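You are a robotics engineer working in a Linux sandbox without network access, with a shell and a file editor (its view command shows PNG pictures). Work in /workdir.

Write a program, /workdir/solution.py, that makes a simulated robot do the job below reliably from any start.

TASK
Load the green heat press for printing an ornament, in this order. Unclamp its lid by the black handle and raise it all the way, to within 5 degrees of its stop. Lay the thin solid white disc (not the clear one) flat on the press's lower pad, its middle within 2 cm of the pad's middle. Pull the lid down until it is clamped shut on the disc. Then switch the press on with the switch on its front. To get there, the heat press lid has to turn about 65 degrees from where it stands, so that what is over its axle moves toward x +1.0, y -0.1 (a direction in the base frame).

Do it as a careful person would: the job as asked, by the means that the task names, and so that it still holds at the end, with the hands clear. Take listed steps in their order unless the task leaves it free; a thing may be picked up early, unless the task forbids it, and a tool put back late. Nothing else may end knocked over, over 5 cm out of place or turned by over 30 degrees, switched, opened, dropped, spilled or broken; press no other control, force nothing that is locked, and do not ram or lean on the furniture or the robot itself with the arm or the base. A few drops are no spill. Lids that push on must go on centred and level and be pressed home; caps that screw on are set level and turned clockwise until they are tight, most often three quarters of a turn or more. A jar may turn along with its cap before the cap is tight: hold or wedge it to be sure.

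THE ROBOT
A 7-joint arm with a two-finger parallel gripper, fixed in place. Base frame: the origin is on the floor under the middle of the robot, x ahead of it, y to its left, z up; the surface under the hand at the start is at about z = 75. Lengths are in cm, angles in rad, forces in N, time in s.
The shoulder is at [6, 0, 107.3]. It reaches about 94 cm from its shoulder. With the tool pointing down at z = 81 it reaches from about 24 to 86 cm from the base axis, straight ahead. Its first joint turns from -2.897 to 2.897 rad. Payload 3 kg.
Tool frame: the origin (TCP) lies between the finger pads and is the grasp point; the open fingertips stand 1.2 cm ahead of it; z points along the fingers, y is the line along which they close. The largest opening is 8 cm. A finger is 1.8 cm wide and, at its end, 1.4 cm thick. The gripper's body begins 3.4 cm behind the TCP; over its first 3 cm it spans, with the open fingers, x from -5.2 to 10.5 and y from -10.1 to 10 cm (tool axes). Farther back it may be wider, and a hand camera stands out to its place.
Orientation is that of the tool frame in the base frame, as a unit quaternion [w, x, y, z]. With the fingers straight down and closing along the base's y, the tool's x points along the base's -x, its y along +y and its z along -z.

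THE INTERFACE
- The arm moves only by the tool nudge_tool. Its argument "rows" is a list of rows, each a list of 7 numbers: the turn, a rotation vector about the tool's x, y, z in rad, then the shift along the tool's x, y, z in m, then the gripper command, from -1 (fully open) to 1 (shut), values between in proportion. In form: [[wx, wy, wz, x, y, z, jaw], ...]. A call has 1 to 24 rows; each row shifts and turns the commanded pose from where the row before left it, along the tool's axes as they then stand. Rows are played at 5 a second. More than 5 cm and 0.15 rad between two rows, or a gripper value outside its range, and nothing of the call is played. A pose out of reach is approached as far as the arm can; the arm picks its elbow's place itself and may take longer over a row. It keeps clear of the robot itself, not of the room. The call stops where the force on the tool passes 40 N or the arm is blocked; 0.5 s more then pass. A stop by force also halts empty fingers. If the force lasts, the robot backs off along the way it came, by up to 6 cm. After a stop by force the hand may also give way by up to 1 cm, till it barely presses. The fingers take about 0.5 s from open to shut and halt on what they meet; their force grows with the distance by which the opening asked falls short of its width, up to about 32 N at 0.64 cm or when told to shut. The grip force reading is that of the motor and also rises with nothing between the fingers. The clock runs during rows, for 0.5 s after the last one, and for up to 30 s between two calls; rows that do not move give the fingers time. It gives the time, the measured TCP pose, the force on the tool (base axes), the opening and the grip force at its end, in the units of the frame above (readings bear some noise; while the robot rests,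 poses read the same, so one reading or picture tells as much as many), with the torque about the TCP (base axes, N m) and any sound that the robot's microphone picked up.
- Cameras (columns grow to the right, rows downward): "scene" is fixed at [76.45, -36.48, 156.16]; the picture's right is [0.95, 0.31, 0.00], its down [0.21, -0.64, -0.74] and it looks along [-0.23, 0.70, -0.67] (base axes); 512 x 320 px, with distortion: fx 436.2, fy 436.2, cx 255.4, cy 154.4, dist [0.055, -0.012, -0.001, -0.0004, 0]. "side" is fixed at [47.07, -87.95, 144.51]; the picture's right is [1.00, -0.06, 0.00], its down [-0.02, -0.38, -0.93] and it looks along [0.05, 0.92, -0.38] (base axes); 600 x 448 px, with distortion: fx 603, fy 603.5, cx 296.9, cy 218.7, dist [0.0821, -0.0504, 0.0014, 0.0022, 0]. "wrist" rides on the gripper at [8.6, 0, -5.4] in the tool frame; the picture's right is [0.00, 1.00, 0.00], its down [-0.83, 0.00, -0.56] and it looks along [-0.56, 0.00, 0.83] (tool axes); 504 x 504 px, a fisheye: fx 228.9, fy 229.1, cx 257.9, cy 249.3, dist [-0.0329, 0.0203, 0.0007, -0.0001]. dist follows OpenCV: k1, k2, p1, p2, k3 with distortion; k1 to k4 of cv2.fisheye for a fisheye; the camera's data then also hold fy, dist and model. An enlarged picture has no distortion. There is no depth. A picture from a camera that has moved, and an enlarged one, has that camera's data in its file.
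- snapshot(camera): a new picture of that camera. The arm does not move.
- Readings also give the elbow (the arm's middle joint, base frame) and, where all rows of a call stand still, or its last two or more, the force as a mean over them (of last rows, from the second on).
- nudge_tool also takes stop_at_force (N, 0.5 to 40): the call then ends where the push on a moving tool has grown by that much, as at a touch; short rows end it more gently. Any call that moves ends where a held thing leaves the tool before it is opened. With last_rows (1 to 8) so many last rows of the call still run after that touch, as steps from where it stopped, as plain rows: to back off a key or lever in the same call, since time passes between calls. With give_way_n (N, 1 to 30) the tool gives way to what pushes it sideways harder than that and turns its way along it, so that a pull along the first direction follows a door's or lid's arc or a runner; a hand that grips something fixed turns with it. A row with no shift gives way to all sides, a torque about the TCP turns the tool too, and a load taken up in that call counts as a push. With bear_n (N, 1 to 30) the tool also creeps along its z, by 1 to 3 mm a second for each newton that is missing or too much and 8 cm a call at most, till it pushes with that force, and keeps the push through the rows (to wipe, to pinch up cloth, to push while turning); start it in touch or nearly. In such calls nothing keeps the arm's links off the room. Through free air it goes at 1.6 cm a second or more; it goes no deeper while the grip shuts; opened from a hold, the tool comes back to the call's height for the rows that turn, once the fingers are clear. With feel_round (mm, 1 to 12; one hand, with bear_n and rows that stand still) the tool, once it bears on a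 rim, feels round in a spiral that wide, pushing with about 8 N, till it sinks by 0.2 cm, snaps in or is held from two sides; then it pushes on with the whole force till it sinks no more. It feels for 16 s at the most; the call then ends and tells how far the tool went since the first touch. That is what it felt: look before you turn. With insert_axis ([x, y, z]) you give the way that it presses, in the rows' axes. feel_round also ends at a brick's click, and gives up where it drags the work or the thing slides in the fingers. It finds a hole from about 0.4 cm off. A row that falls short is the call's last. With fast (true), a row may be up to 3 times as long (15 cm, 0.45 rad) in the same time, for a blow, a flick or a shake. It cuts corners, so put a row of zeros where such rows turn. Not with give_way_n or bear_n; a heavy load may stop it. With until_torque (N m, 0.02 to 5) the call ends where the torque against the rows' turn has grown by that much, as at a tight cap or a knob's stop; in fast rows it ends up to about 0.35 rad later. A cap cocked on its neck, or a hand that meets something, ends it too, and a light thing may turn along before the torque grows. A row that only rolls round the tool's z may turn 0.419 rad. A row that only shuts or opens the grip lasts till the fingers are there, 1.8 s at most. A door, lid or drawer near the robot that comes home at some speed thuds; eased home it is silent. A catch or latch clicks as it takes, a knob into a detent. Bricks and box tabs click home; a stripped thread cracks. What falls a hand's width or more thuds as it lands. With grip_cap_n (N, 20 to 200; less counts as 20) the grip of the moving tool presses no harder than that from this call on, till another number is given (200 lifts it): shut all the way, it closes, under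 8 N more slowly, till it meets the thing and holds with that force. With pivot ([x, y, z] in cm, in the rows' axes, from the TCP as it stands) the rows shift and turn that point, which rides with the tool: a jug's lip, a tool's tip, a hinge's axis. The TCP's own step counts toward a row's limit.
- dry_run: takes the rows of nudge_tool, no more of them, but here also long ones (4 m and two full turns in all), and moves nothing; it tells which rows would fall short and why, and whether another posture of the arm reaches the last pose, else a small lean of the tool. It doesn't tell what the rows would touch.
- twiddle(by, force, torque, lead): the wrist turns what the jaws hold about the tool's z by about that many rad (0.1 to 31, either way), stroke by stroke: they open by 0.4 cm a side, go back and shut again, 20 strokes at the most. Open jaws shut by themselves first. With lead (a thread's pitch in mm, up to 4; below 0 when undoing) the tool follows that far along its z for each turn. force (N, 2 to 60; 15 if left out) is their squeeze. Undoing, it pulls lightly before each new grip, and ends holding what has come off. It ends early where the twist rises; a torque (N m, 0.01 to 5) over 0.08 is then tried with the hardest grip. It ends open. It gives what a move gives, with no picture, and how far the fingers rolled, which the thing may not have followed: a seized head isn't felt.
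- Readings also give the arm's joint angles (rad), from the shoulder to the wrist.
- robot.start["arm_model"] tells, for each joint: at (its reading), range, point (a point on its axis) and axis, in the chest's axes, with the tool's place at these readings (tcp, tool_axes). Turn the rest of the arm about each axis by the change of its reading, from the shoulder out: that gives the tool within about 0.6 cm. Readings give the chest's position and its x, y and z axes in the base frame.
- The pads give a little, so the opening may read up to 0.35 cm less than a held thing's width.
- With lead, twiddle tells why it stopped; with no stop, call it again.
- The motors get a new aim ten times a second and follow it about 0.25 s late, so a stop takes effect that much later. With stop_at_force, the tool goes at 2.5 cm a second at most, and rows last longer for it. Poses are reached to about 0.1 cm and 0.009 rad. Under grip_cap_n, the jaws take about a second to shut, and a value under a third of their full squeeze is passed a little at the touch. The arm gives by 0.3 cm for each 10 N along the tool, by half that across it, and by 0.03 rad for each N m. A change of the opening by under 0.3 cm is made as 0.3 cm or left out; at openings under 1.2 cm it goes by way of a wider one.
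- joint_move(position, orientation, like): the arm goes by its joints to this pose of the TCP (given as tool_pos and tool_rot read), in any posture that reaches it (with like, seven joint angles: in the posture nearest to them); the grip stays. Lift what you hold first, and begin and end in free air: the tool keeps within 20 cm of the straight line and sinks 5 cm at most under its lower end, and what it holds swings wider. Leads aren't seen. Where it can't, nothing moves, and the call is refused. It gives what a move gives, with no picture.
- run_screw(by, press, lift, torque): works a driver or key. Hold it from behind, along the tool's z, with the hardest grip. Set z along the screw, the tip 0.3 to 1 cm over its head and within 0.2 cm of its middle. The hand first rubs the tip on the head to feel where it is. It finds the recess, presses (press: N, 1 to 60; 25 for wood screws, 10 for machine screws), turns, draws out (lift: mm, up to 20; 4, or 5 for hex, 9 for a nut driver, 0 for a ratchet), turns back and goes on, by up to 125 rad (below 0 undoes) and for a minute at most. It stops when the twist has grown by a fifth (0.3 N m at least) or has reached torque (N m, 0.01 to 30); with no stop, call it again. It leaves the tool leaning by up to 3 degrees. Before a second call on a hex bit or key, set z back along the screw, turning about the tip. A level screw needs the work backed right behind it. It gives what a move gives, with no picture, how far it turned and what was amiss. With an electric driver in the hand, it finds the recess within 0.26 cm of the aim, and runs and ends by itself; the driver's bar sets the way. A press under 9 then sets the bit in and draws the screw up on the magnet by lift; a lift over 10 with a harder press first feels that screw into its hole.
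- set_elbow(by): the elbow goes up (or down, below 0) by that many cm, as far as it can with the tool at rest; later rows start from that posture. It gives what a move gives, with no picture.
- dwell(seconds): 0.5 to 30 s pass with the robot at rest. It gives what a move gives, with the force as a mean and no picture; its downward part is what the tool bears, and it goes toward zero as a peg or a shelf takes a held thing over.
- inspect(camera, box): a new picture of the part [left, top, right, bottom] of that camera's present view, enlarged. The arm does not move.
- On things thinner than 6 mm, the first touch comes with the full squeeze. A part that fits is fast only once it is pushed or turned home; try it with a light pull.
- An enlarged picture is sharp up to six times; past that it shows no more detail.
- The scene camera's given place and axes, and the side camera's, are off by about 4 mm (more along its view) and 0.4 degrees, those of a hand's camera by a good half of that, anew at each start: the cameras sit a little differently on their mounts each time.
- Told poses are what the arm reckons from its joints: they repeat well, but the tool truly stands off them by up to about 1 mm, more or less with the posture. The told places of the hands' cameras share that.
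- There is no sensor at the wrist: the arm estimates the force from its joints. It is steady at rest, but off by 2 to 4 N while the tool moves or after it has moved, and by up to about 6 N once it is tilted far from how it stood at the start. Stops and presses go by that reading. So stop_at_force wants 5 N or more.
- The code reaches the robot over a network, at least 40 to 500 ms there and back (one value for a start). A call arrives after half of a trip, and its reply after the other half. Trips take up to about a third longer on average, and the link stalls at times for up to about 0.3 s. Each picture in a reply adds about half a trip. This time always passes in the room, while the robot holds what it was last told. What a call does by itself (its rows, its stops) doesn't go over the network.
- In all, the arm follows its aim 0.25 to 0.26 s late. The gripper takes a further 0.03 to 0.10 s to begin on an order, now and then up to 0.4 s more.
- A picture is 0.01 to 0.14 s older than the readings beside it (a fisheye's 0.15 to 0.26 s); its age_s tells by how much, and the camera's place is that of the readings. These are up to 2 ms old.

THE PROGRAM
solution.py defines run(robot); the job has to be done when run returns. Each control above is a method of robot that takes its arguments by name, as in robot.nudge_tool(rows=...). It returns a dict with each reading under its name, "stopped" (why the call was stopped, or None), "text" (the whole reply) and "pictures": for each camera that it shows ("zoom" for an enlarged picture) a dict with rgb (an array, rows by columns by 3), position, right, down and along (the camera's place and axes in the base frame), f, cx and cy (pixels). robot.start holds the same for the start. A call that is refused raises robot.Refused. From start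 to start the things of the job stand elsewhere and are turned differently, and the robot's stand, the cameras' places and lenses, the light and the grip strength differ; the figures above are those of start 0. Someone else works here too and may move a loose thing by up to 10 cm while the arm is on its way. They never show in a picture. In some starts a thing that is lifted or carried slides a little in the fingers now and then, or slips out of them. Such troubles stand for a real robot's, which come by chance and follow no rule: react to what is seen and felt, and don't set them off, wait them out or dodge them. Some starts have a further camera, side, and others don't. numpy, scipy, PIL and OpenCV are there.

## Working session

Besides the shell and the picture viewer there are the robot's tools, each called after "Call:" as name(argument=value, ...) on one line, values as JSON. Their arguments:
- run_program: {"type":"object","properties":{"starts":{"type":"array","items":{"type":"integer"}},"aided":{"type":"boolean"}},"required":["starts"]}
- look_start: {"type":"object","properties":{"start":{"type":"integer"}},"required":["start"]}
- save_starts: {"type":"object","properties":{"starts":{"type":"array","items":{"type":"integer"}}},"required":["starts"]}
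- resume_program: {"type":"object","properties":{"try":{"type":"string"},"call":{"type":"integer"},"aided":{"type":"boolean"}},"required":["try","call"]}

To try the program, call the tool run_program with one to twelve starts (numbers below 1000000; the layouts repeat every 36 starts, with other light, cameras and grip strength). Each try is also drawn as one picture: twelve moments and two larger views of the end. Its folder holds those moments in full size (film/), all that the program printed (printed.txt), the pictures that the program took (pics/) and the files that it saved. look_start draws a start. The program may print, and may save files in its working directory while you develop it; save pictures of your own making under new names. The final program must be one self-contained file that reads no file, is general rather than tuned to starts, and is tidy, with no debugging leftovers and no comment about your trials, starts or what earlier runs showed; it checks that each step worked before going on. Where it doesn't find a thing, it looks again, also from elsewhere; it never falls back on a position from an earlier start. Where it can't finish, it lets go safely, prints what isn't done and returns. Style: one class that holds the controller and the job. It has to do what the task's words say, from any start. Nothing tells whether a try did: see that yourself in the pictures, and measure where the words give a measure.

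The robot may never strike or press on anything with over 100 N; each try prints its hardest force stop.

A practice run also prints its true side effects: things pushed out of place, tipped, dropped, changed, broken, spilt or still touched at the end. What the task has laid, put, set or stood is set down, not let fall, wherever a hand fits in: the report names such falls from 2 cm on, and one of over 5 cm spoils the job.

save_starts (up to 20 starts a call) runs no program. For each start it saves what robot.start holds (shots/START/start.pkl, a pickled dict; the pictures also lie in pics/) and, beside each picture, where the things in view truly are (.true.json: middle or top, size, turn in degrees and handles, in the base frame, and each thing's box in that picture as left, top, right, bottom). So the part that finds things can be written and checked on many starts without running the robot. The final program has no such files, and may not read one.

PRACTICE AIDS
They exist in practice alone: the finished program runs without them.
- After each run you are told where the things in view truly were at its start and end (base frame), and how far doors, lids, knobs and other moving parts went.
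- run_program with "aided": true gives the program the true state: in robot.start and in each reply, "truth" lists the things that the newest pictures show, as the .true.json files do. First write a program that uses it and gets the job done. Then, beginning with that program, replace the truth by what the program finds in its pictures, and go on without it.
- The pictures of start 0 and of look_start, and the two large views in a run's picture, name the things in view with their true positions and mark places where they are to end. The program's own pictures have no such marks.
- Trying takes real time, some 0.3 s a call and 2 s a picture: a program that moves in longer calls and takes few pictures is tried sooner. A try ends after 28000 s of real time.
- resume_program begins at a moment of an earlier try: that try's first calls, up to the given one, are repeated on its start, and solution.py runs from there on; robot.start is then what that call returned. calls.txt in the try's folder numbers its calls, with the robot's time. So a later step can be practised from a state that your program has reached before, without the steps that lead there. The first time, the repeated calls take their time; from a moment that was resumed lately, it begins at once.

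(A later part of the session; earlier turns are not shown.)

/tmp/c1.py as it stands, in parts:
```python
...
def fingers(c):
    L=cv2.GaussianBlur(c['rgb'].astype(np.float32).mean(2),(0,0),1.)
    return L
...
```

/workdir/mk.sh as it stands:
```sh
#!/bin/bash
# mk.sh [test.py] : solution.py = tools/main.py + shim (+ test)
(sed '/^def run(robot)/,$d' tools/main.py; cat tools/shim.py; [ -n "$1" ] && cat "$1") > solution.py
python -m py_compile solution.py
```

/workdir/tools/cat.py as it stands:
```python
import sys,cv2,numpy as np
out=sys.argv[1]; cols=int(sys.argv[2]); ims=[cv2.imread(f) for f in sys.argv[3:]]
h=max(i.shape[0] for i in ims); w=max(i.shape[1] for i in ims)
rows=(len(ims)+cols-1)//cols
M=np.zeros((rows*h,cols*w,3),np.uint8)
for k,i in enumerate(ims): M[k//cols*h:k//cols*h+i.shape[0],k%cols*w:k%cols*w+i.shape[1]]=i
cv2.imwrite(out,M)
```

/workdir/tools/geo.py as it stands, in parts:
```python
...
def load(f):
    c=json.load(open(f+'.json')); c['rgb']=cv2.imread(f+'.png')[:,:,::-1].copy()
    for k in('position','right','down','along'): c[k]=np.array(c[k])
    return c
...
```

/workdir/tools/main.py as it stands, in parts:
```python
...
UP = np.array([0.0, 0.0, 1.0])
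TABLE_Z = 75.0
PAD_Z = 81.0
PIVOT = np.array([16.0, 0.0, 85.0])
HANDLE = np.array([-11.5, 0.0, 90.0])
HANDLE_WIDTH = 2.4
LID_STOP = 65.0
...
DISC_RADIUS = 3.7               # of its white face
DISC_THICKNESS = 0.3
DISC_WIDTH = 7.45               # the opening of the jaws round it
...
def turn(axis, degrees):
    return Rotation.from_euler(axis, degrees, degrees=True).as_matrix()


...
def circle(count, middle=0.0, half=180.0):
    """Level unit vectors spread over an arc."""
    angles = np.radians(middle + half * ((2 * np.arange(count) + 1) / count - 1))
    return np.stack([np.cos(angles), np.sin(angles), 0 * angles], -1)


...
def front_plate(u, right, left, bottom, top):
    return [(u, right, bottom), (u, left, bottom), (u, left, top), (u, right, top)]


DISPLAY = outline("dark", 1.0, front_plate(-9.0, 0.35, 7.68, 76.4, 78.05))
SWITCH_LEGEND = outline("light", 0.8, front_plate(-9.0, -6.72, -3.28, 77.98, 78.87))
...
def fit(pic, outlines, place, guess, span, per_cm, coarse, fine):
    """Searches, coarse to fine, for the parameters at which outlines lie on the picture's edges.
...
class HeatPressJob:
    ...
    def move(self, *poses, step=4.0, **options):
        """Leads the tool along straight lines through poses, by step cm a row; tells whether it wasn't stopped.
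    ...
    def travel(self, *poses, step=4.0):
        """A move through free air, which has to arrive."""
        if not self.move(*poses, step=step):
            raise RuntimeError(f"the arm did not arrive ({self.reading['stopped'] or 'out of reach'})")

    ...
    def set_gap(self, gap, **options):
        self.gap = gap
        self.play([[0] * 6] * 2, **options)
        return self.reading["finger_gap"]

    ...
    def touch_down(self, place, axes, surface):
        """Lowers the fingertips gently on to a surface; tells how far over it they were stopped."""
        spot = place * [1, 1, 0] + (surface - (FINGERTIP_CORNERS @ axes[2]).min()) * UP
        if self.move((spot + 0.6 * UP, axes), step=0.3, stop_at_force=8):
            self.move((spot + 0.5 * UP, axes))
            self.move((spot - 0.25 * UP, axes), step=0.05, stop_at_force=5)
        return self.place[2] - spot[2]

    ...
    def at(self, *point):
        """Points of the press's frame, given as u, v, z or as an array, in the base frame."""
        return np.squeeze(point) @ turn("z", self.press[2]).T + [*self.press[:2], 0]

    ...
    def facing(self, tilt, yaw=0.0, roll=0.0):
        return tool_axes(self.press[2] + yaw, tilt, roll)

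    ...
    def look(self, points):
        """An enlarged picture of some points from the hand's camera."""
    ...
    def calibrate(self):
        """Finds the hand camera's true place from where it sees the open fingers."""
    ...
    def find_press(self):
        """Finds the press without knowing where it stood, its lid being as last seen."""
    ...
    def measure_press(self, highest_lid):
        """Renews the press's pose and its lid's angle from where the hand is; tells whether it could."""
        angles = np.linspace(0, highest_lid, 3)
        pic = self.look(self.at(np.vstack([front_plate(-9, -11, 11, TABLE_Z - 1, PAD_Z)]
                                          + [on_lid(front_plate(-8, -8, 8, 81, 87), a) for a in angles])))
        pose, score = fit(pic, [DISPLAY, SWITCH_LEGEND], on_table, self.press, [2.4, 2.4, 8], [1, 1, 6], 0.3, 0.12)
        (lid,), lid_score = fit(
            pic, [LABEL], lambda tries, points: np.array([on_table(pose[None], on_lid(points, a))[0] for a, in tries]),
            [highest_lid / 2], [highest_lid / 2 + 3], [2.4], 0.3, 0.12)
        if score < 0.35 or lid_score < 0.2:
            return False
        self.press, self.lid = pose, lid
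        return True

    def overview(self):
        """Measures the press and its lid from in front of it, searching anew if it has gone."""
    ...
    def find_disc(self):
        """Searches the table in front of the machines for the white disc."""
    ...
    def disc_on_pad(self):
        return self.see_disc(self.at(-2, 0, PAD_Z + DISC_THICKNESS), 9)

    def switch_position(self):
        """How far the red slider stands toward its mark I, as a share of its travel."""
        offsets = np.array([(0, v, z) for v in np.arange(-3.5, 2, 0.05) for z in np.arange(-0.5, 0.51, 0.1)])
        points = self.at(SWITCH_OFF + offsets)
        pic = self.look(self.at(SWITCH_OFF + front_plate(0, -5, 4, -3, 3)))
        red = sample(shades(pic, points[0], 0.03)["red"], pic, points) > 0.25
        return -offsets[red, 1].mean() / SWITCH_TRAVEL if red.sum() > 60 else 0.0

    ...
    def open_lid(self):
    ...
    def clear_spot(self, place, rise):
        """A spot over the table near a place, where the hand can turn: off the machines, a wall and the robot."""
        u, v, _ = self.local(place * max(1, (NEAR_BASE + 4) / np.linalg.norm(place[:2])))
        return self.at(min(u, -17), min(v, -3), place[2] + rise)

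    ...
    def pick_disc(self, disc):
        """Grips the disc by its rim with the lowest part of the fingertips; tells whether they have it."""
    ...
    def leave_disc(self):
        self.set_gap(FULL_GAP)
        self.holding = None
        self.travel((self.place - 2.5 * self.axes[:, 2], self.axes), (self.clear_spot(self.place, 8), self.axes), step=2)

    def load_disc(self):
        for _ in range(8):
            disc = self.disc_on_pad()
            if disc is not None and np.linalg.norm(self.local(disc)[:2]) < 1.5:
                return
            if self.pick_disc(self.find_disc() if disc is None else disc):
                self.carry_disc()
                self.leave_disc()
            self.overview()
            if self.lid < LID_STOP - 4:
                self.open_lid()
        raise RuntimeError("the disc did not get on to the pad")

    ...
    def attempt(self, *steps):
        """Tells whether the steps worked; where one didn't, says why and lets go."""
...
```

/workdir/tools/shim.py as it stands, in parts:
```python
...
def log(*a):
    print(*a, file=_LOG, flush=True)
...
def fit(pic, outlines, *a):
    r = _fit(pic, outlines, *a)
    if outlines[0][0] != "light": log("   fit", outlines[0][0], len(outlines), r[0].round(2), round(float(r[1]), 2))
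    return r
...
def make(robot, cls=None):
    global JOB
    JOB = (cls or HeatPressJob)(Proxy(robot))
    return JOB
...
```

View /workdir/view/lean.png

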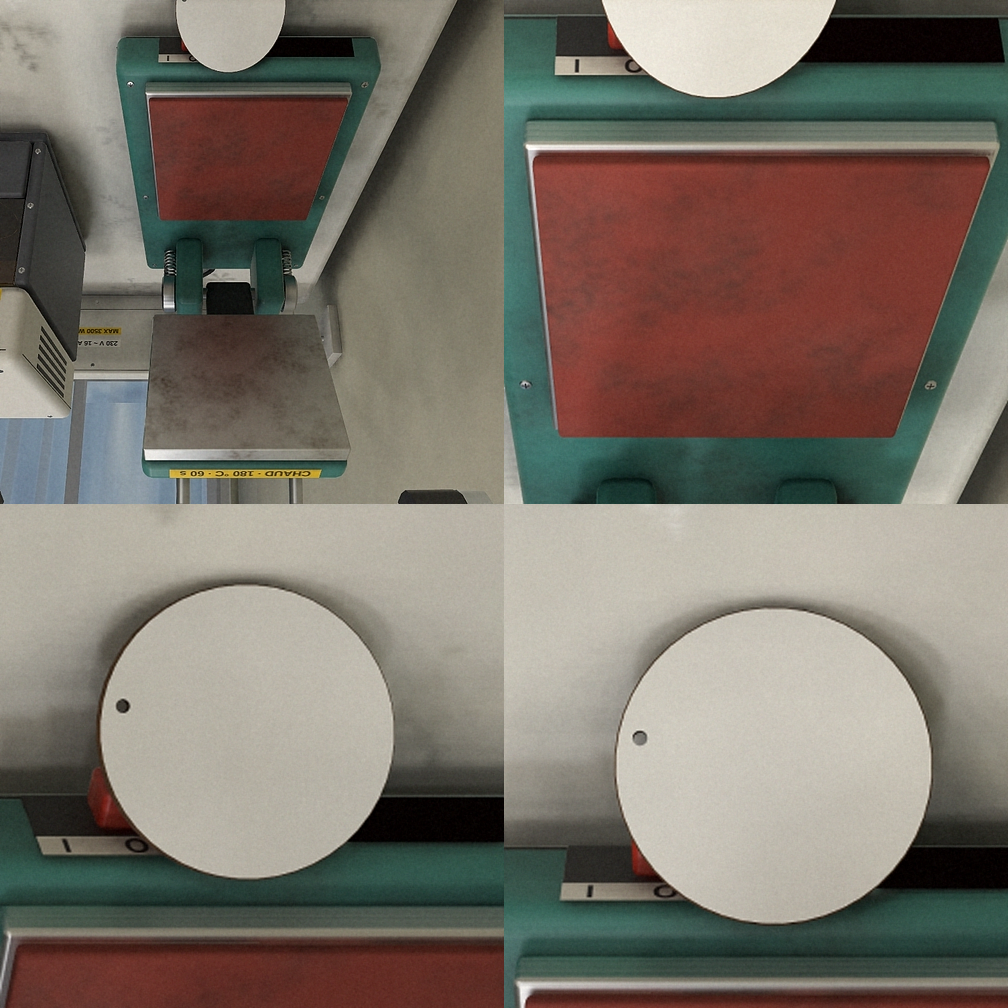

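```bash
cd /workdir && python - <<'E'
s=open('tools/main.py').read()
s=s.replace('''    def switch_position(self):
''','''    def leaning_disc(self):
        """The middle of the white disc's face where it leans against the press's front, or None."""
        def place(tries, points):
            v, slope, slack = tries.T[:, :, None]
            cos, sin = np.cos(np.radians(slope)), np.sin(np.radians(slope))
            foot = FRONT_U + slack - cos * np.minimum(DISC_WIDTH, (BASE_TOP_Z - TABLE_Z) / sin)
            up_face = points[:, 0] + DISC_RADIUS
            local = np.stack([foot + up_face * cos - DISC_THICKNESS * sin, v + points[:, 1],
                              TABLE_Z + up_face * sin + DISC_THICKNESS * cos], -1)
            return self.at(local).reshape(local.shape)

        ring = circle(60)
        pic = self.look(self.at([(u, v, z) for u in (-18, -7) for v in (-12, 12) for z in (TABLE_Z, PAD_Z + 2)]))
        best, score = fit(pic, [("light", 0.2, DISC_RADIUS * ring, -ring)], place,
                          [0, 45, 0], [9, 30, 0.3], [1, 8, 1], 0.3, 0.08)
        return place(best[None], np.zeros((1, 3))).ravel() if score > 0.7 and best[1] > 14 else None

    def switch_position(self):
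''')
s=s.replace('''    def load_disc(self):
        for _ in range(8):
            disc = self.disc_on_pad()
            if disc is not None and np.linalg.norm(self.local(disc)[:2]) < 1.5:
                return
            if self.pick_disc(''','''    def lay_flat(self, disc):
        """Draws a leaning disc off the press by its sides and lowers it: it turns flat between the fingers."""
        axes = self.facing(20)
        self.travel((self.clear_spot(disc, 8), axes), (disc - 5 * axes[:, 2], axes), step=2)
        self.calibrate()
        disc = self.leaning_disc()
        if disc is not None:
            self.travel((disc - 3 * axes[:, 2], axes), step=1)
            self.move((disc - 0.7 * axes[:, 2], axes), step=0.15, stop_at_force=8)
            if abs(self.set_gap(0, grip_cap_n=25) - DISC_WIDTH) < 0.4:
                self.holding = "disc"
                u, v, z = self.local(self.place)
                self.move((self.at(u - 10, v - 2, z + 0.3), axes), (self.at(u - 8, v - 2, TABLE_Z + 2.3), axes), step=1)
                self.touch_down(self.place, axes, TABLE_Z)
        self.leave_disc()

    def load_disc(self):
        for _ in range(8):
            disc = self.disc_on_pad()
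            if disc is not None and np.linalg.norm(self.local(disc)[:2]) < 1.5:
                return
            leaning = self.leaning_disc() if disc is None else None
            if leaning is not None:
                self.lay_flat(leaning)
            elif self.pick_disc(''')
s=s.replace('''PAD_Z = 81.0
''','''PAD_Z = 81.0
FRONT_U = -9.0                  # the front of the press's base
BASE_TOP_Z = 79.1
''')
s=s.replace("front_plate(-9.0, ","front_plate(FRONT_U, ").replace("front_plate(-9, -11","front_plate(FRONT_U, -11")
open('tools/main.py','w').write(s)
t=open('tools/shim.py').read()
t=t.replace('''if outlines[0][0] != "light": log''','''if outlines[0][:2] != ("light", 0.4): log''')
open('tools/shim.py','w').write(t)
E
cat > /tmp/t4.py <<'E'
def drop(j, u, v, z=84):
    for _ in range(6):
        d = j.disc_on_pad()
        l = j.leaning_disc() if d is None else None
        log("==== state", None if d is None else j.local(d).round(1), None if l is None else j.local(l).round(1))
        if l is not None: j.lay_flat(l); j.overview(); continue
        if j.pick_disc(j.find_disc() if d is None else d): break
        j.overview()
    a, b, c = j.local(j.place) + 1.7 * UP
    way = [(j.at(a, b, c), j.axes)]
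    if c < 81: way += [(j.at(min(a, -19), min(b, -2.5), c), j.axes), (j.at(-19, -2.5, c), j.facing(4)), (j.at(-16.5, -2.5, 80), j.facing(4))]
    j.move(*way, (j.at(-13.5, -2, z), j.facing(11)), (j.at(u, v, z), j.facing(11)), step=1.5)
    j.leave_disc(); j.overview()
    log("==== dropped", u, v)
def run(robot):
    j = make(robot)
    j.find_press(); j.open_lid()
    k = round(robot.start["tool_pos"][0]), round(robot.start["tool_pos"][1])
    for u in ((-12.5, -10.5, -8.5, -13.5) if k == (46, 4) else (-11.5, -9.5, -7.7, -6.8)):
        drop(j, u, -1.5)
    log(j.attempt(j.load_disc))
E
./mk.sh /tmp/t4.py
```

```text
(no output)
```

Call:
run_program(starts=[5,1])

```text
start 5: the program ran to its end; ended at 427 s after 328 calls; force stops 0; side effects: print blank was dropped, not set down; picture: runs/026_start5/film.png
truly, at the start (base frame, cm): heat press lid middle [73.6, 37.0, 84.0], turned to -0.0 degrees (shut 0.0, open 65.0); white print blank middle [47.6, 18.0, 75.1], turned 163.0 degrees; heat press switch middle [63.4, 32.7, 77.1], slid to 0.0 (shut 0.0, open 1.4); engraver switch middle [73.4, 3.7, 95.0], slid to 0.0 (shut 0.0, open 1.4); start key middle [78.0, 9.0, 98.7], slid to -0.0 (shut 0.0, open 0.2); clear acrylic blank middle [64.5, -1.5, 75.1], turned -90.0 degrees
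truly, at the end (base frame, cm): heat press lid middle [81.6, 36.9, 98.5], turned to 65.0 degrees (shut 0.0, open 65.0); white print blank middle [60.2, 35.3, 76.6], turned 160.0 degrees; heat press pad top [72.9, 36.9, 81.0], turned -90.0 degrees; heat press switch middle [63.3, 32.5, 77.1], slid to 0.0 (shut 0.0, open 1.4)
truly, parts that move: heat press lid turns from 0 (shut) to 65 (open) degrees: -0 at the start, -0 to 65 on the way, 65 at the end; heat press switch slides from 0 (shut) to 14 (open) mm: 0 at the start, 0 to 0 on the way, 0 at the end; engraver switch slides from 0 (shut) to 14 (open) mm: 0 at the start, 0 to 0 on the way, 0 at the end; start key slides from 0 (shut) to 2 (open) mm: -0 at the start, -0 to -0 on the way, -0 at the end; engraver drawer slides from 0 (shut) to 155 (open) mm: 0 at the start, 0 to 0 on the way, 0 at the end; turntable plate turns from 0 (shut) to 360 (open) degrees: 0 at the start, 0 to 0 on the way, 0 at the end; turntable switch slides from 0 (shut) to 14 (open) mm: 0 at the start, 0 to 0 on the way, 0 at the end
Trouble: the disc did not get on to the pad.

start 1: the program ran to its end; ended at 249 s after 165 calls; force stops 0; side effects: none; picture: runs/026_start1/film.png
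truly, at the start (base frame, cm): heat press lid middle [73.6, 32.0, 84.0], turned to -0.0 degrees (shut 0.0, open 65.0); white print blank middle [55.3, 2.6, 75.1], turned 159.0 degrees; heat press switch middle [63.4, 27.7, 77.1], slid to 0.0 (shut 0.0, open 1.4)
truly, at the end (base frame, cm): heat press lid middle [81.6, 32.0, 98.5], turned to 65.0 degrees (shut 0.0, open 65.0); white print blank middle [72.3, 31.3, 81.1], turned 20.0 degrees; heat press pad top [73.0, 31.9, 81.0], turned -90.0 degrees; heat press switch middle [63.3, 27.6, 77.1], slid to 0.0 (shut 0.0, open 1.4); start key middle [78.0, 4.0, 98.7], slid to -0.0 (shut 0.0, open 0.2); engraver switch middle [73.4, -1.3, 95.0], slid to 0.0 (shut 0.0, open 1.4)
truly, parts that move: heat press lid turns from 0 (shut) to 65 (open) degrees: -0 at the start, -0 to 65 on the way, 65 at the end; heat press switch slides from 0 (shut) to 14 (open) mm: 0 at the start, 0 to 0 on the way, 0 at the end; engraver switch slides from 0 (shut) to 14 (open) mm: 0 at the start, 0 to 0 on the way, 0 at the end; start key slides from 0 (shut) to 2 (open) mm: -0 at the start, -0 to -0 on the way, -0 at the end; engraver drawer slides from 0 (shut) to 155 (open) mm: 0 at the start, 0 to 0 on the way, 0 at the end; turntable switch slides from 0 (shut) to 14 (open) mm: 0 at the start, 0 to 0 on the way, 0 at the end; turntable plate turns from 0 (shut) to 360 (open) degrees: 0 at the start, 0 to 0 on the way, 0 at the end
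```

```bash
cd /workdir && for s in 5 1; do echo "#### $s"; grep -E '====|fit light|lay_flat|fit dark 2 \[7' runs/026_start$s/log.txt | sed 's/ elb.*\] *STOP/ STOP/; s/ elb.*//' | cut -c1-100 | head -70; done
```

```text
#### 5
   fit dark 2 [72.9  37.04 -0.06] 0.81
   fit dark 2 [72.79 36.88  0.5 ] 0.83
   fit light 1 [ 3.41 16.65 -0.54] 0.19
==== state None None
   fit dark 2 [72.82 36.88  0.5 ] 0.79
==== dropped -12.5 -1.5
   fit light 1 [-1.42 22.2  -0.11] 0.77
==== state None [-12.7  -1.4  76.7]
 50  79.0 lay_flat<drop            [-14.31  -1.39  81.32] F [-1.  1.  1.] gap 8.0
   fit light 1 [-1.35 19.2   0.  ] 0.51
 54  82.7 leave_disc<lay_flat      [-16.93  -2.96  89.38] F [-1.  1.  0.] gap 8.0
   fit dark 2 [72.77 36.86  0.5 ] 0.76
   fit light 1 [-1.42 21.45 -0.06] 0.76
==== state None [-12.7  -1.4  76.6]
 59  90.5 lay_flat<drop            [-14.27  -1.26  81.35] F [-1. -0.  1.] gap 8.0
   fit light 1 [-1.86 18.3   1.03] 0.55
 63  94.2 leave_disc<lay_flat      [-16.99  -3.02  89.33] F [-1. -0.  0.] gap 8.0
   fit dark 2 [72.81 36.84  0.39] 0.79
   fit light 1 [-1.42 20.7  -0.04] 0.75
==== state None [-12.7  -1.4  76.6]
 69 102.2 lay_flat<drop            [-14.39  -1.37  81.35] F [0. 0. 1.] gap 8.0
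   fit light 1 [-1.88 18.3   1.07] 0.57
 73 106.0 leave_disc<lay_flat      [-17.01  -2.94  89.35] F [0. 1. 1.] gap 8.0
   fit dark 2 [72.81 36.86  0.5 ] 0.79
   fit light 1 [-1.41 21.9  -0.11] 0.76
==== state None [-12.7  -1.4  76.7]
 79 114.0 lay_flat<drop            [-14.36  -1.35  81.41] F [-0.  1.  2.] gap 8.0
   fit light 1 [-1.8  18.9   0.84] 0.55
 83 117.7 leave_disc<lay_flat      [-17.02  -3.    89.42] F [-0.  1. -0.] gap 8.0
   fit dark 2 [72.77 36.86  0.5 ] 0.78
   fit light 1 [-1.42 21.75 -0.09] 0.75
==== state None [-12.7  -1.4  76.6]
 89 125.6 lay_flat<drop            [-14.44  -1.35  81.32] F [-1.  0.  2.] gap 8.0
   fit light 1 [-1.88 18.15  1.09] 0.58
 93 129.3 leave_disc<lay_flat      [-16.97  -2.89  89.34] F [ 1.  0. -0.] gap 8.0
   fit dark 2 [72.73 36.84  0.5 ] 0.79
   fit light 1 [-1.42 21.3  -0.06] 0.77
==== state None [-12.7  -1.4  76.6]
 98 137.1 lay_flat<drop            [-14.4   -1.26  81.3 ] F [ 0. -0.  0.] gap 8.0
   fit light 1 [-1.88 18.3   1.12] 0.55
102 140.8 leave_disc<lay_flat      [-16.99  -2.98  89.29] F [-0.  0. -0.] gap 8.0
   fit dark 2 [72.71 36.8   0.5 ] 0.79
   fit dark 2 [72.75 36.84  0.5 ] 0.8
==== dropped -10.5 -1.5
   fit light 1 [-1.39 21.6  -0.06] 0.73
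==== state None [-12.7  -1.4  76.6]
113 161.5 lay_flat<drop            [-14.18  -1.44  81.42] F [ 1. -0.  0.] gap 8.0
   fit light 1 [-1.82 18.75  0.99] 0.57
117 165.2 leave_disc<lay_flat      [-17.01  -3.02  89.38] F [ 1.  0. -1.] gap 8.0
   fit dark 2 [72.79 36.88  0.5 ] 0.81
   fit light 1 [-1.42 21.   -0.06] 0.75
==== state None [-12.7  -1.4  76.6]
122 173.0 lay_flat<drop            [-14.39  -1.49  81.24] F [-1. -1.  0.] gap 8.0
   fit light 1 [-1.86 18.3   1.07] 0.58
126 176.7 leave_disc<lay_flat      [-16.91  -3.07  89.2 ] F [ 0.  1. -1.] gap 8.0
   fit dark 2 [72.75 36.84  0.5 ] 0.79
   fit light 1 [-1.42 21.6  -0.08] 0.76
==== state None [-12.7  -1.4  76.6]
132 184.6 lay_flat<drop            [-14.39  -1.57  81.33] F [-0. -1. -0.] gap 8.0
   fit light 1 [-1.86 18.15  1.14] 0.59
136 188.4 leave_disc<lay_flat      [-16.91  -3.16  89.36] F [ 0.  2. -0.] gap 8.0
   fit dark 2 [72.75 36.82  0.5 ] 0.78
   fit light 1 [-1.42 21.6  -0.08] 0.76
==== state None [-12.7  -1.4  76.6]
141 196.0 lay_flat<drop            [-14.46  -1.27  81.3 ] F [-0.  0.  0.] gap 8.0
   fit light 1 [-1.78 19.2   0.99] 0.54
145 199.8 leave_disc<lay_flat      [-16.91  -3.04  89.29] F [0. 1. 0.] gap 8.0
   fit dark 2 [72.77 36.84  0.5 ] 0.8
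   fit light 1 [-1.41 21.45 -0.08] 0.76
==== state None [-12.7  -1.4  76.6]
#### 1
   fit dark 2 [72.9  32.05 -0.11] 0.79
   fit dark 2 [72.86 31.86  0.12] 0.8
   fit light 1 [ 3.9  13.35 -0.26] 0.2
==== state None None
   fit dark 2 [72.82 31.92  0.12] 0.5
==== dropped -11.5 -1.5
   fit light 1 [-1.65 41.7  -0.28] 1.0
==== state None [-11.3  -1.7  77.7]
 50  81.5 lay_flat<drop            [-12.97  -1.7   82.33] F [ 1.  1. -2.] gap 8.0
   fit light 1 [-1.65 40.05 -0.11] 0.99
 53  83.7 lay_flat<drop            [-12.32  -1.72  80.41] F [-0.  1. -2.] gap 8.0
 54  87.9 lay_flat<drop            [-11.53  -1.69  78.33] F [-2.  2. -4.] gap 8.0
 55  89.1 set_gap<lay_flat         [-11.53  -1.69  78.33] F [-2.  2. -4.] gap 7.47
 56  92.9 lay_flat<drop            [-19.52  -3.77  77.37] F [-0. -0. -2.] gap 7.47
 57  94.2 touch_down<lay_flat      [-19.53  -3.88  77.06] F [-0.  2. -2.] gap 7.47
 58  95.4 touch_down<lay_flat      [-19.54  -3.88  76.99] F [-1.  2. -2.] gap 7.47
 59  99.6 touch_down<lay_flat      [-19.63  -3.86  76.42] F [-0.  2.  1.] gap 7.45
 61 102.7 leave_disc<lay_flat      [-19.59  -3.87  84.32] F [-1.  1. -2.] gap 8.0
   fit dark 2 [72.86 31.83  0.01] 0.83
   fit light 1 [ 3.26 14.7  -0.38] 0.21
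==== state None None
   fit dark 2 [72.94 31.88  0.12] 0.82
==== dropped -9.5 -1.5
   fit light 1 [ 5.23 14.85 -0.36] 0.23
==== state None None
   fit dark 2 [73.01 31.94  0.12] 0.49
==== dropped -7.7 -1.5
   fit light 1 [-1.46 44.4  -0.36] 0.99
==== state None [-11.1  -1.5  77.8]
109 167.4 lay_flat<drop            [-12.83  -1.39  82.53] F [-0.  1. -2.] gap 8.0
   fit light 1 [-1.39 43.35 -0.39] 0.99
112 169.6 lay_flat<drop            [-12.29  -1.21  80.6 ] F [ 1.  1. -1.] gap 8.0
113 173.8 lay_flat<drop            [-11.5   -1.4   78.39] F [-2.  1. -3.] gap 8.0
114 175.0 set_gap<lay_flat         [-11.5   -1.41  78.39] F [-1.  1. -3.] gap 7.47
115 178.9 lay_flat<drop            [-19.52  -3.41  77.18] F [-0.  1. -2.] gap 7.47
116 180.1 touch_down<lay_flat      [-19.52  -3.41  76.98] F [-2.  1. -1.] gap 7.47
117 181.3 touch_down<lay_flat      [-19.52  -3.41  76.89] F [-1.  1. -1.] gap 7.47
118 184.0 touch_down<lay_flat      [-19.55  -3.34  76.47] F [-1.  1. -1.] gap 7.47 STOP stopped in r
120 187.2 leave_disc<lay_flat      [-19.59  -3.4   84.49] F [-2.  2. -4.] gap 8.0
   fit dark 2 [72.96 31.92  0.12] 0.82
   fit light 1 [ 1.35 17.1  -0.56] 0.23
==== state None None
   fit dark 2 [72.96 31.86  0.12] 0.83
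==== dropped -6.8 -1.5
   fit dark 2 [72.97 31.84  0.12] 0.82
```

```bash
cd /workdir && P=runs/026_start5/pics; ls $P | grep png | sed -n 14,26p | tr '\n' ' '; sed -n 44,54p runs/026_start5/calls.txt
```

```text
036_zoom.png 037_zoom.png 040_zoom.png 041_zoom.png 043_zoom.png 057_zoom.png 058_zoom.png 059_zoom.png 060_zoom.png 063_zoom.png 064_zoom.png 069_zoom.png 070_zoom.png 44 71.2 s nudge_tool
45 73.5 s nudge_tool
46 73.6 s inspect
47 73.8 s inspect
48 74.0 s inspect
49 74.2 s inspect
50 79.0 s nudge_tool
51 79.1 s inspect
52 79.4 s inspect
53 80.5 s nudge_tool
54 82.7 s nudge_tool
```

```bash
cd /workdir && P=runs/026_start5/pics; python tools/cat.py view/lean.png 2 $P/060_zoom.png $P/064_zoom.png; cat $P/064_zoom.json
```

```text
{"position": [48.57, 35.29, 83.54], "right": [-0.0065, 1.0, -0.0004], "down": [0.5833, 0.0042, 0.8123], "along": [0.8122, 0.005, -0.5833], "f": 117.5, "cx": 251.8, "cy": 251.8, "age_s": 0.171}
```

View /workdir/view/lean.png

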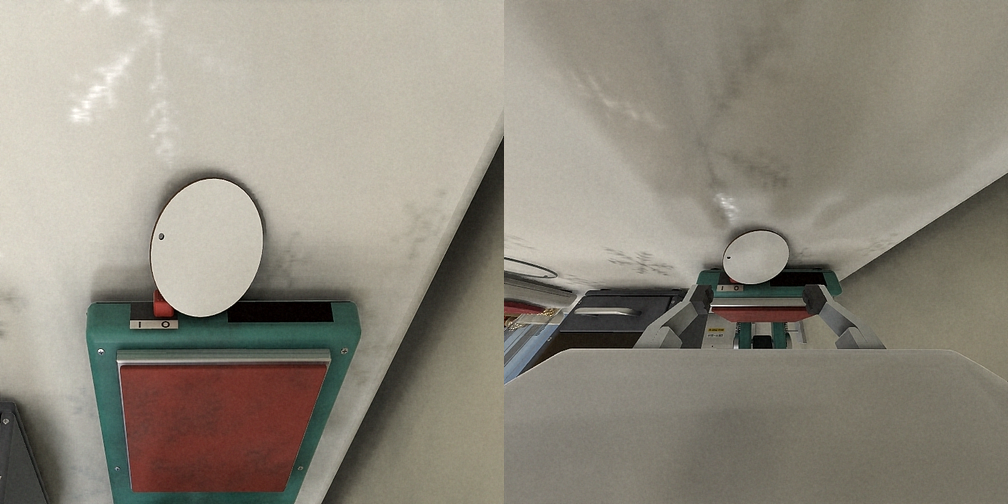

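```bash
cd /workdir && python - <<'E'
s=open('tools/main.py').read()
a=s.index("    def leaning_disc(self):"); b=s.index("    def switch_position(self):")
s=s[:a]+'''    def leaning_disc(self, v, span):
        """The middle of the white disc's face where it leans against the press's front, near v, or None."""
        def place(tries, points):
            side, slope, slack, skew = tries.T
            cos, sin = np.cos(np.radians(slope)), np.sin(np.radians(slope))
            foot = FRONT_U + slack - cos * np.minimum(DISC_WIDTH, (BASE_TOP_Z - TABLE_Z) / sin)
            middle = np.stack([foot + DISC_RADIUS * cos - DISC_THICKNESS * sin, side,
                               TABLE_Z + DISC_RADIUS * sin + DISC_THICKNESS * cos], -1)
            turned = points @ turn("yz", np.stack([-slope, skew], -1)).transpose(0, 2, 1)
            return self.at(middle[:, None] + turned).reshape(turned.shape)

        ring = circle(40)
        pic = self.look(self.at(FRONT_U - 3, v, TABLE_Z + 3) + (span + 5) * circle(8))
        best, score = fit(pic, [("light", 0.2, DISC_RADIUS * ring, -ring)], place,
                          [v, 45, 0, 0], [span, 30, 0.3, 30], [1, 10, 1, 30], 0.3, 0.08)
        return place(best[None], np.zeros((1, 3))).ravel() if score > 0.7 and best[1] > 10 else None

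'''+s[b:]
s=s.replace("disc = self.leaning_disc()\n        if","disc = self.leaning_disc(self.local(disc)[1], 1)\n        if")
s=s.replace("self.leaning_disc() if disc","self.leaning_disc(0, 9) if disc")
s=s.replace("self.move((disc - 0.7 * axes[:, 2], axes), step=0.15","self.move((disc - 0.4 * axes[:, 2], axes), step=0.15")
open('tools/main.py','w').write(s)
E
cat > /tmp/o.py <<'E'
import main as m, numpy as np, time
from geo import load
f0=m.fit
def fit(*a):
    r=f0(*a); print(r[0].round(2), round(r[1],2)); return r
m.fit=fit
j=m.HeatPressJob.__new__(m.HeatPressJob); j.press=np.array([72.82,36.88,.5])
for n,a in (('060',(0,9)),('064',(-1.4,1)),('023',(0,9))):
    try: pic=load('runs/026_start5/pics/%s_zoom'%n)
    except Exception as e: print(e); continue
    j.look=lambda p:pic
    t=time.time(); d=j.leaning_disc(*a); print(d, time.time()-t)
E
PYTHONPATH=$PYTHONPATH:tools python /tmp/o.py; sed -i 's/j.leaning_disc()/j.leaning_disc(0, 9)/' /tmp/t4.py; ./mk.sh /tmp/t4.py
```

```text
[ -1.26  23.44  -0.39 -28.69] 1.0
[59.87777704 35.5107571  76.7469177 ] 0.48064494132995605
[ -1.27  23.25  -0.38 -28.69] 0.99
[59.89267427 35.49838663 76.73618963] 0.12479686737060547
[Errno 2] No such file or directory: 'runs/026_start5/pics/023_zoom.json'
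```

Call:
run_program(starts=[5,1])

```text
start 5: the program ran to its end; ended at 282 s after 184 calls; force stops 0; side effects: none; picture: runs/027_start5/film.png
truly, at the start (base frame, cm): heat press lid middle [73.6, 37.0, 84.0], turned to -0.0 degrees (shut 0.0, open 65.0); white print blank middle [47.6, 18.0, 75.1], turned 163.0 degrees; heat press switch middle [63.4, 32.7, 77.1], slid to 0.0 (shut 0.0, open 1.4); engraver switch middle [73.4, 3.7, 95.0], slid to 0.0 (shut 0.0, open 1.4); start key middle [78.0, 9.0, 98.7], slid to -0.0 (shut 0.0, open 0.2); clear acrylic blank middle [64.5, -1.5, 75.1], turned -90.0 degrees
truly, at the end (base frame, cm): heat press lid middle [81.6, 36.9, 98.5], turned to 65.0 degrees (shut 0.0, open 65.0); white print blank middle [72.2, 36.4, 81.1], turned 157.0 degrees; heat press pad top [72.9, 36.9, 81.0], turned -90.0 degrees; heat press switch middle [63.3, 32.5, 77.1], slid to 0.0 (shut 0.0, open 1.4); start key middle [78.0, 9.0, 98.7], slid to -0.0 (shut 0.0, open 0.2); engraver switch middle [73.4, 3.7, 95.0], slid to 0.0 (shut 0.0, open 1.4)
truly, parts that move: heat press lid turns from 0 (shut) to 65 (open) degrees: -0 at the start, -0 to 65 on the way, 65 at the end; heat press switch slides from 0 (shut) to 14 (open) mm: 0 at the start, 0 to 0 on the way, 0 at the end; engraver switch slides from 0 (shut) to 14 (open) mm: 0 at the start, 0 to 0 on the way, 0 at the end; start key slides from 0 (shut) to 2 (open) mm: -0 at the start, -0 to -0 on the way, -0 at the end; engraver drawer slides from 0 (shut) to 155 (open) mm: 0 at the start, 0 to 0 on the way, 0 at the end; turntable plate turns from 0 (shut) to 360 (open) degrees: 0 at the start, 0 to 0 on the way, 0 at the end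; turntable switch slides from 0 (shut) to 14 (open) mm: 0 at the start, 0 to 0 on the way, 0 at the end

start 1: the program ran to its end; ended at 226 s after 148 calls; force stops 0; side effects: none; picture: runs/027_start1/film.png
truly, at the start (base frame, cm): heat press lid middle [73.6, 32.0, 84.0], turned to -0.0 degrees (shut 0.0, open 65.0); white print blank middle [55.3, 2.6, 75.1], turned 159.0 degrees; heat press switch middle [63.4, 27.7, 77.1], slid to 0.0 (shut 0.0, open 1.4)
truly, at the end (base frame, cm): 
truly, parts that move: heat press lid turns from 0 (shut) to 65 (open) degrees: -0 at the start, -0 to 65 on the way, 65 at the end; heat press switch slides from 0 (shut) to 14 (open) mm: 0 at the start, 0 to 0.1 on the way, 0 at the end; engraver switch slides from 0 (shut) to 14 (open) mm: 0 at the start, 0 to 0 on the way, 0 at the end; start key slides from 0 (shut) to 2 (open) mm: -0 at the start, -0 to -0 on the way, -0 at the end; engraver drawer slides from 0 (shut) to 155 (open) mm: 0 at the start, 0 to 0 on the way, 0 at the end; turntable switch slides from 0 (shut) to 14 (open) mm: 0 at the start, 0 to 0 on the way, 0 at the end; turntable plate turns from 0 (shut) to 360 (open) degrees: 0 at the start, 0 to 0 on the way, 0 at the end
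```

```bash
cd /workdir && for s in 5 1; do echo "#### $s"; grep -E '====|fit light|set_gap<lay_flat|lay_flat.*STOP|fit dark 2 \[7.* 0\.[0-6]|^True|^False' runs/027_start$s/log.txt | sed 's/ elb.*\] *STOP/ STOP/; s/ elb.*//' | cut -c1-140 | head -60; done
```

```text
#### 5
   fit dark 2 [72.82 36.88  0.61] 0.84
   fit light 1 [  3.56  14.81  -0.37 -34.87] 0.22
==== state None None
   fit dark 2 [72.81 36.84  0.5 ] 0.8
==== dropped -12.5 -1.5
   fit light 1 [ -1.39  22.69  -0.28 -33.75] 1.0
==== state None [-12.9  -1.4  76.7]
   fit light 1 [ -1.27  22.88  -0.34 -39.94] 1.0
 53  88.1 set_gap<lay_flat         [-12.98  -1.16  77.15] F [0. 0. 0.] gap 0.0
   fit dark 2 [72.73 36.84  0.39] 0.82
   fit light 1 [ -0.96   6.56  -0.13 -45.56] 0.66
==== state None None
   fit dark 2 [72.81 36.89  0.5 ] 0.46
==== dropped -10.5 -1.5
   fit light 1 [-1.69 46.12 -0.32  1.13] 1.0
==== state None [-10.9  -1.7  77.9]
   fit light 1 [-1.67 43.88 -0.02 -0.56] 1.0
 86 136.3 set_gap<lay_flat         [-10.96  -1.61  78.3 ] F [1. 2. 4.] gap 7.41
 90 145.3 touch_down<lay_flat      [-19.04  -3.61  76.46] F [-1.  0.  2.] gap 7.35 STOP stopped in row 11: the force on the tool changed by 
   fit dark 2 [72.82 36.86  0.39] 0.84
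   fit light 1 [  1.44  18.94  -0.75 -14.62] 0.27
==== state None None
   fit dark 2 [72.81 36.8   0.5 ] 0.5
==== dropped -8.5 -1.5
   fit light 1 [-1.22 42.19 -0.02  4.5 ] 1.0
==== state None [-11.   -1.2  77.7]
   fit light 1 [-1.16 42.19 -0.08 -3.38] 1.0
122 192.6 set_gap<lay_flat         [-11.19  -1.14  78.24] F [-1. -0. -1.] gap 7.47
126 202.9 touch_down<lay_flat      [-19.16  -3.2   76.45] F [-0. -0.  2.] gap 7.44 STOP stopped in row 17: the force on the tool changed by 
   fit dark 2 [72.82 36.91  0.5 ] 0.81
   fit light 1 [ 1.89 20.44 -0.88 27.56] 0.26
==== state None None
   fit dark 2 [72.86 36.86  0.39] 0.82
==== dropped -13.5 -1.5
   fit light 1 [  5.94  18.38  -0.71 -15.75] 0.25
   fit dark 2 [72.92 36.86  0.39] 0.81
True
#### 1
   fit light 1 [  3.69  17.25  -0.6  -27.  ] 0.21
==== state None None
   fit dark 2 [72.86 31.98 -0.11] 0.48
==== dropped -11.5 -1.5
   fit light 1 [-1.89 43.5  -0.3   2.81] 1.0
==== state None [-11.1  -1.9  77.8]
   fit light 1 [-1.76 41.62 -0.06 -2.25] 1.0
 55  90.3 set_gap<lay_flat         [-11.23  -1.87  78.16] F [-0.  0. -3.] gap 7.45
   fit light 1 [ 0.98 18.75 -0.82 31.5 ] 0.26
==== state None None
==== dropped -9.5 -1.5
   fit light 1 [ 4.95 21.56 -0.99 -4.5 ] 0.26
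==== state None None
==== dropped -7.7 -1.5
   fit light 1 [ -0.54   9.    -0.34 -42.75] 0.66
==== state None None
==== dropped -6.8 -1.5
True
```

```bash
cd /workdir && sed -n '/dropped -7.7/,$p' runs/027_start1/log.txt | cut -c1-175; sed -n '/dropped -12.5/,/dropped -10.5/p' runs/027_start5/log.txt | sed 's/ elb.*\] *STOP/ STOP/; s/ elb.*//' | cut -c1-120
```

```text
==== dropped -7.7 -1.5
   disc [-5.77  3.41 81.3 ] r 3.72 e 0.17 b -0.14
   fit light 1 [ -0.54   9.    -0.34 -42.75] 0.66
==== state None None
109 168.0 find_disc<drop           [-30.07 -20.01 111.96] F [-0.  1. -2.] gap 8.0 elb [-60. -57. 127.] q [ 1.6  -1.08 -0.93  2.4  -0.79  1.57  1.03]  
   disc [-12.94  -0.54  75.3 ] r 3.73 e 0.98 b 0.22
112 171.4 line_up<pick_disc        [-16.94  -3.01  83.21] F [ 1. -1. -1.] gap 8.0 elb [-39. -42. 122.] q [ 2.55 -1.   -1.96  2.08 -1.33  0.97  1.34]  
113 173.2 line_up<pick_disc        [-12.84  -0.55  79.23] F [-2. -0. -1.] gap 8.0 elb [-37. -38. 117.] q [ 2.7  -1.12 -2.06  1.88 -1.36  0.98  1.3 ]  
   fit dark 2 [-0.01  0.   -0.02] 0.43
   disc [-12.98  -0.41  75.3 ] r 3.70 e 0.90 b 0.24
117 175.4 pick_disc<drop           [-12.7   -0.42  77.56] F [-1.  1. -2.] gap 8.0 elb [-36. -38. 117.] q [ 2.72 -1.15 -2.08  1.86 -1.38  0.96  1.31]  
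118 177.0 touch_down<pick_disc     [-12.7   -0.45  76.92] F [-0. -0. -2.] gap 8.0 elb [-36. -38. 116.] q [ 2.72 -1.16 -2.09  1.85 -1.4   0.96  1.31]  
119 178.3 touch_down<pick_disc     [-12.7   -0.46  76.81] F [ 0.  0. -2.] gap 8.0 elb [-36. -38. 116.] q [ 2.73 -1.16 -2.09  1.85 -1.4   0.95  1.31]  
120 181.6 touch_down<pick_disc     [-12.74  -0.45  76.34] F [-1. -0.  1.] gap 7.98 elb [-36. -38. 116.] q [ 2.73 -1.17 -2.1   1.84 -1.4   0.95  1.31] STOP stopped in row 14: t
121 183.3 set_gap<pick_disc        [-12.74  -0.45  76.34] F [-1.  0.  0.] gap 7.41 elb [-36. -38. 116.] q [ 2.73 -1.17 -2.1   1.84 -1.4   0.95  1.31]  
122 188.4 drop<run                 [-6.79 -1.49 83.95] F [-0. -0. -2.] gap 7.41 elb [-37. -38. 118.] q [ 2.7  -1.1  -2.02  1.75 -1.34  1.01  1.2 ]  
123 189.8 set_gap<leave_disc       [-6.79 -1.49 83.96] F [ 0. -0. -2.] gap 8.0 elb [-37. -38. 118.] q [ 2.7  -1.1  -2.02  1.75 -1.34  1.01  1.2 ]  
124 192.4 leave_disc<drop          [-16.94  -2.99  91.89] F [-0.  1. -2.] gap 8.0 elb [-43. -43. 126.] q [ 2.43 -0.87 -1.78  2.14 -1.24  1.01  1.32]  
125 194.7 overview<drop            [-26.02  -3.93 111.97] F [-2.  2. -3.] gap 8.0 elb [-55. -48. 133.] q [ 1.86 -0.78 -0.98  2.43 -1.29  1.16  1.49]  
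   fit dark 2 [73.01 31.92 -0.22] 0.82
   fit yellow 1 [65.23] 0.41
==== dropped -6.8 -1.5
   disc [-6.75 -1.58 81.3 ] r 3.76 e 0.99 b 0.32
129 197.8 line_up<pick_disc        [-16.97  -2.94  89.26] F [ 0. -0. -2.] gap 8.0 elb [-42. -42. 126.] q [ 2.48 -0.87 -1.86  2.13 -1.26  0.96  1.34]  
130 200.0 line_up<pick_disc        [-6.74 -1.49 85.32] F [ 0.  0. -2.] gap 8.0 elb [-37. -38. 120.] q [ 2.71 -1.06 -2.03  1.76 -1.29  1.    1.19]  
   fit dark 2 [0.02 0.   0.01] 0.49
   disc [-6.91 -1.51 81.3 ] r 3.71 e 0.96 b 0.27
134 202.3 pick_disc<load_disc      [-6.58 -1.4  83.57] F [-1.  1. -0.] gap 8.0 elb [-37. -37. 119.] q [ 2.73 -1.09 -2.05  1.74 -1.31  0.99  1.2 ]  
135 203.9 touch_down<pick_disc     [-6.55 -1.44 82.94] F [-0. -0. -2.] gap 8.0 elb [-37. -37. 118.] q [ 2.73 -1.09 -2.06  1.74 -1.32  0.98  1.2 ]  
136 205.2 touch_down<pick_disc     [-6.56 -1.44 82.83] F [-1. -1. -3.] gap 8.0 elb [-37. -37. 118.] q [ 2.73 -1.1  -2.06  1.74 -1.32  0.98  1.2 ]  
137 208.5 touch_down<pick_disc     [-6.58 -1.41 82.41] F [-2.  1. -1.] gap 7.98 elb [-36. -37. 118.] q [ 2.74 -1.1  -2.07  1.74 -1.33  0.98  1.2 ] STOP stopped in row 13: the 
138 210.2 set_gap<pick_disc        [-6.58 -1.41 82.41] F [-2.  1. -2.] gap 7.36 elb [-36. -37. 118.] q [ 2.74 -1.1  -2.07  1.74 -1.33  0.98  1.2 ]  
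139 212.7 carry_disc<load_disc     [-0.4  -0.53 83.98] F [ 0.  0. -3.] gap 7.36 elb [-35. -34. 115.] q [ 2.84 -1.18 -2.07  1.47 -1.28  1.06  1.06]  
140 214.5 touch_down<carry_disc    [-0.35 -0.56 82.9 ] F [-1.  2. -2.] gap 7.36 elb [-35. -34. 115.] q [ 2.85 -1.2  -2.08  1.46 -1.29  1.04  1.06]  
141 215.7 touch_down<carry_disc    [-0.35 -0.56 82.82] F [-1.  1. -3.] gap 7.36 elb [-35. -34. 115.] q [ 2.85 -1.2  -2.09  1.46 -1.29  1.04  1.06]  
142 218.9 touch_down<carry_disc    [-0.34 -0.54 82.4 ] F [-1.  1. -1.] gap 7.36 elb [-35. -34. 115.] q [ 2.85 -1.21 -2.09  1.46 -1.29  1.04  1.06] STOP stopped in row 13: the 
143 220.2 set_gap<leave_disc       [-0.34 -0.54 82.4 ] F [-1.  1. -1.] gap 8.0 elb [-35. -34. 115.] q [ 2.85 -1.21 -2.09  1.46 -1.29  1.04  1.06]  
144 223.4 leave_disc<load_disc     [-17.09  -3.09  90.4 ] F [-1. -1. -2.] gap 8.0 elb [-42. -42. 126.] q [ 2.46 -0.86 -1.83  2.14 -1.24  0.98  1.33]  
145 225.7 overview<load_disc       [-26.14  -4.2  111.98] F [-2.  3. -2.] gap 8.0 elb [-55. -48. 133.] q [ 1.84 -0.76 -0.96  2.44 -1.27  1.14  1.48]  
   fit dark 2 [73.01 31.94 -0.11] 0.8
   fit yellow 1 [65.18] 0.42
   disc [-0.18 -0.69 81.3 ] r 3.76 e 0.99 b 0.38
True
==== dropped -12.5 -1.5
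   fit light 1 [ -1.39  22.69  -0.28 -33.75] 1.0
==== state None [-12.9  -1.4  76.7]
 48  78.0 lay_flat<drop            [-14.55  -1.28  81.43] F [-0.  0.  1.] gap 8.0
   fit dark 2 [0.06 0.04 0.05] 0.5
   fit light 1 [ -1.27  22.88  -0.34 -39.94] 1.0
 51  79.9 lay_flat<drop            [-13.86  -1.19  79.58] F [-1.  0.  0.] gap 8.0
 52  84.5 lay_flat<drop            [-12.98  -1.16  77.15] F [0. 0. 0.] gap 8.0
 53  88.1 set_gap<lay_flat         [-12.98  -1.16  77.15] F [0. 0. 0.] gap 0.0
 54  89.5 set_gap<leave_disc       [-12.98  -1.15  77.15] F [0. 1. 0.] gap 8.0
 55  91.8 leave_disc<lay_flat      [-17.01  -2.99  85.19] F [ 0.  0. -0.] gap 8.0
 56  94.4 overview<drop            [-25.94  -3.92 112.06] F [-0.  1.  0.] gap 8.0
   fit dark 2 [72.73 36.84  0.39] 0.82
   fit yellow 1 [64.82] 0.43
   disc [-5.78  3.91 81.3 ] r 3.69 e 0.17 b -0.16
   fit light 1 [ -0.96   6.56  -0.13 -45.56] 0.66
==== state None None
 61  97.6 find_disc<drop           [-29.99 -19.89 112.1 ] F [-0. -0.  0.] gap 8.0
   disc [-12.81  -0.98  75.3 ] r 3.73 e 0.98 b 0.22
 64 100.9 line_up<pick_disc        [-17.17  -3.08  83.18] F [-1.  0. -1.] gap 8.0
 65 102.8 line_up<pick_disc        [-12.76  -0.95  79.35] F [-0. -0.  0.] gap 8.0
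   fit dark 2 [-0.08 -0.01  0.01] 0.42
   disc [-12.65  -0.91  75.3 ] r 3.69 e 0.91 b 0.24
 69 104.9 pick_disc<drop           [-12.36  -0.85  77.6 ] F [-0.  0.  0.] gap 8.0
 70 106.5 touch_down<pick_disc     [-12.35  -0.87  76.94] F [-0.  1.  0.] gap 8.0
 71 107.8 touch_down<pick_disc     [-12.37  -0.89  76.86] F [-0.  1.  0.] gap 8.0
 72 111.4 touch_down<pick_disc     [-12.38  -0.88  76.33] F [-0.  0.  0.] gap 8.0 STOP stopped in row 15: the force on t
 73 112.7 set_gap<pick_disc        [-12.39  -0.86  76.34] F [ 0.  1. -0.] gap 7.35
 74 117.3 drop<run                 [-10.52  -1.56  83.92] F [ 0. -0. -1.] gap 7.35
 75 118.3 set_gap<leave_disc       [-10.52  -1.56  83.92] F [-0. -0. -1.] gap 8.0
 76 120.7 leave_disc<drop          [-17.01  -3.02  91.83] F [-1. -0. -1.] gap 8.0
 77 122.9 overview<drop            [-26.08  -4.14 111.91] F [ 1. -0. -0.] gap 8.0
   fit dark 2 [72.81 36.89  0.5 ] 0.46
   fit yellow 1 [64.87] 0.42
==== dropped -10.5 -1.5
```

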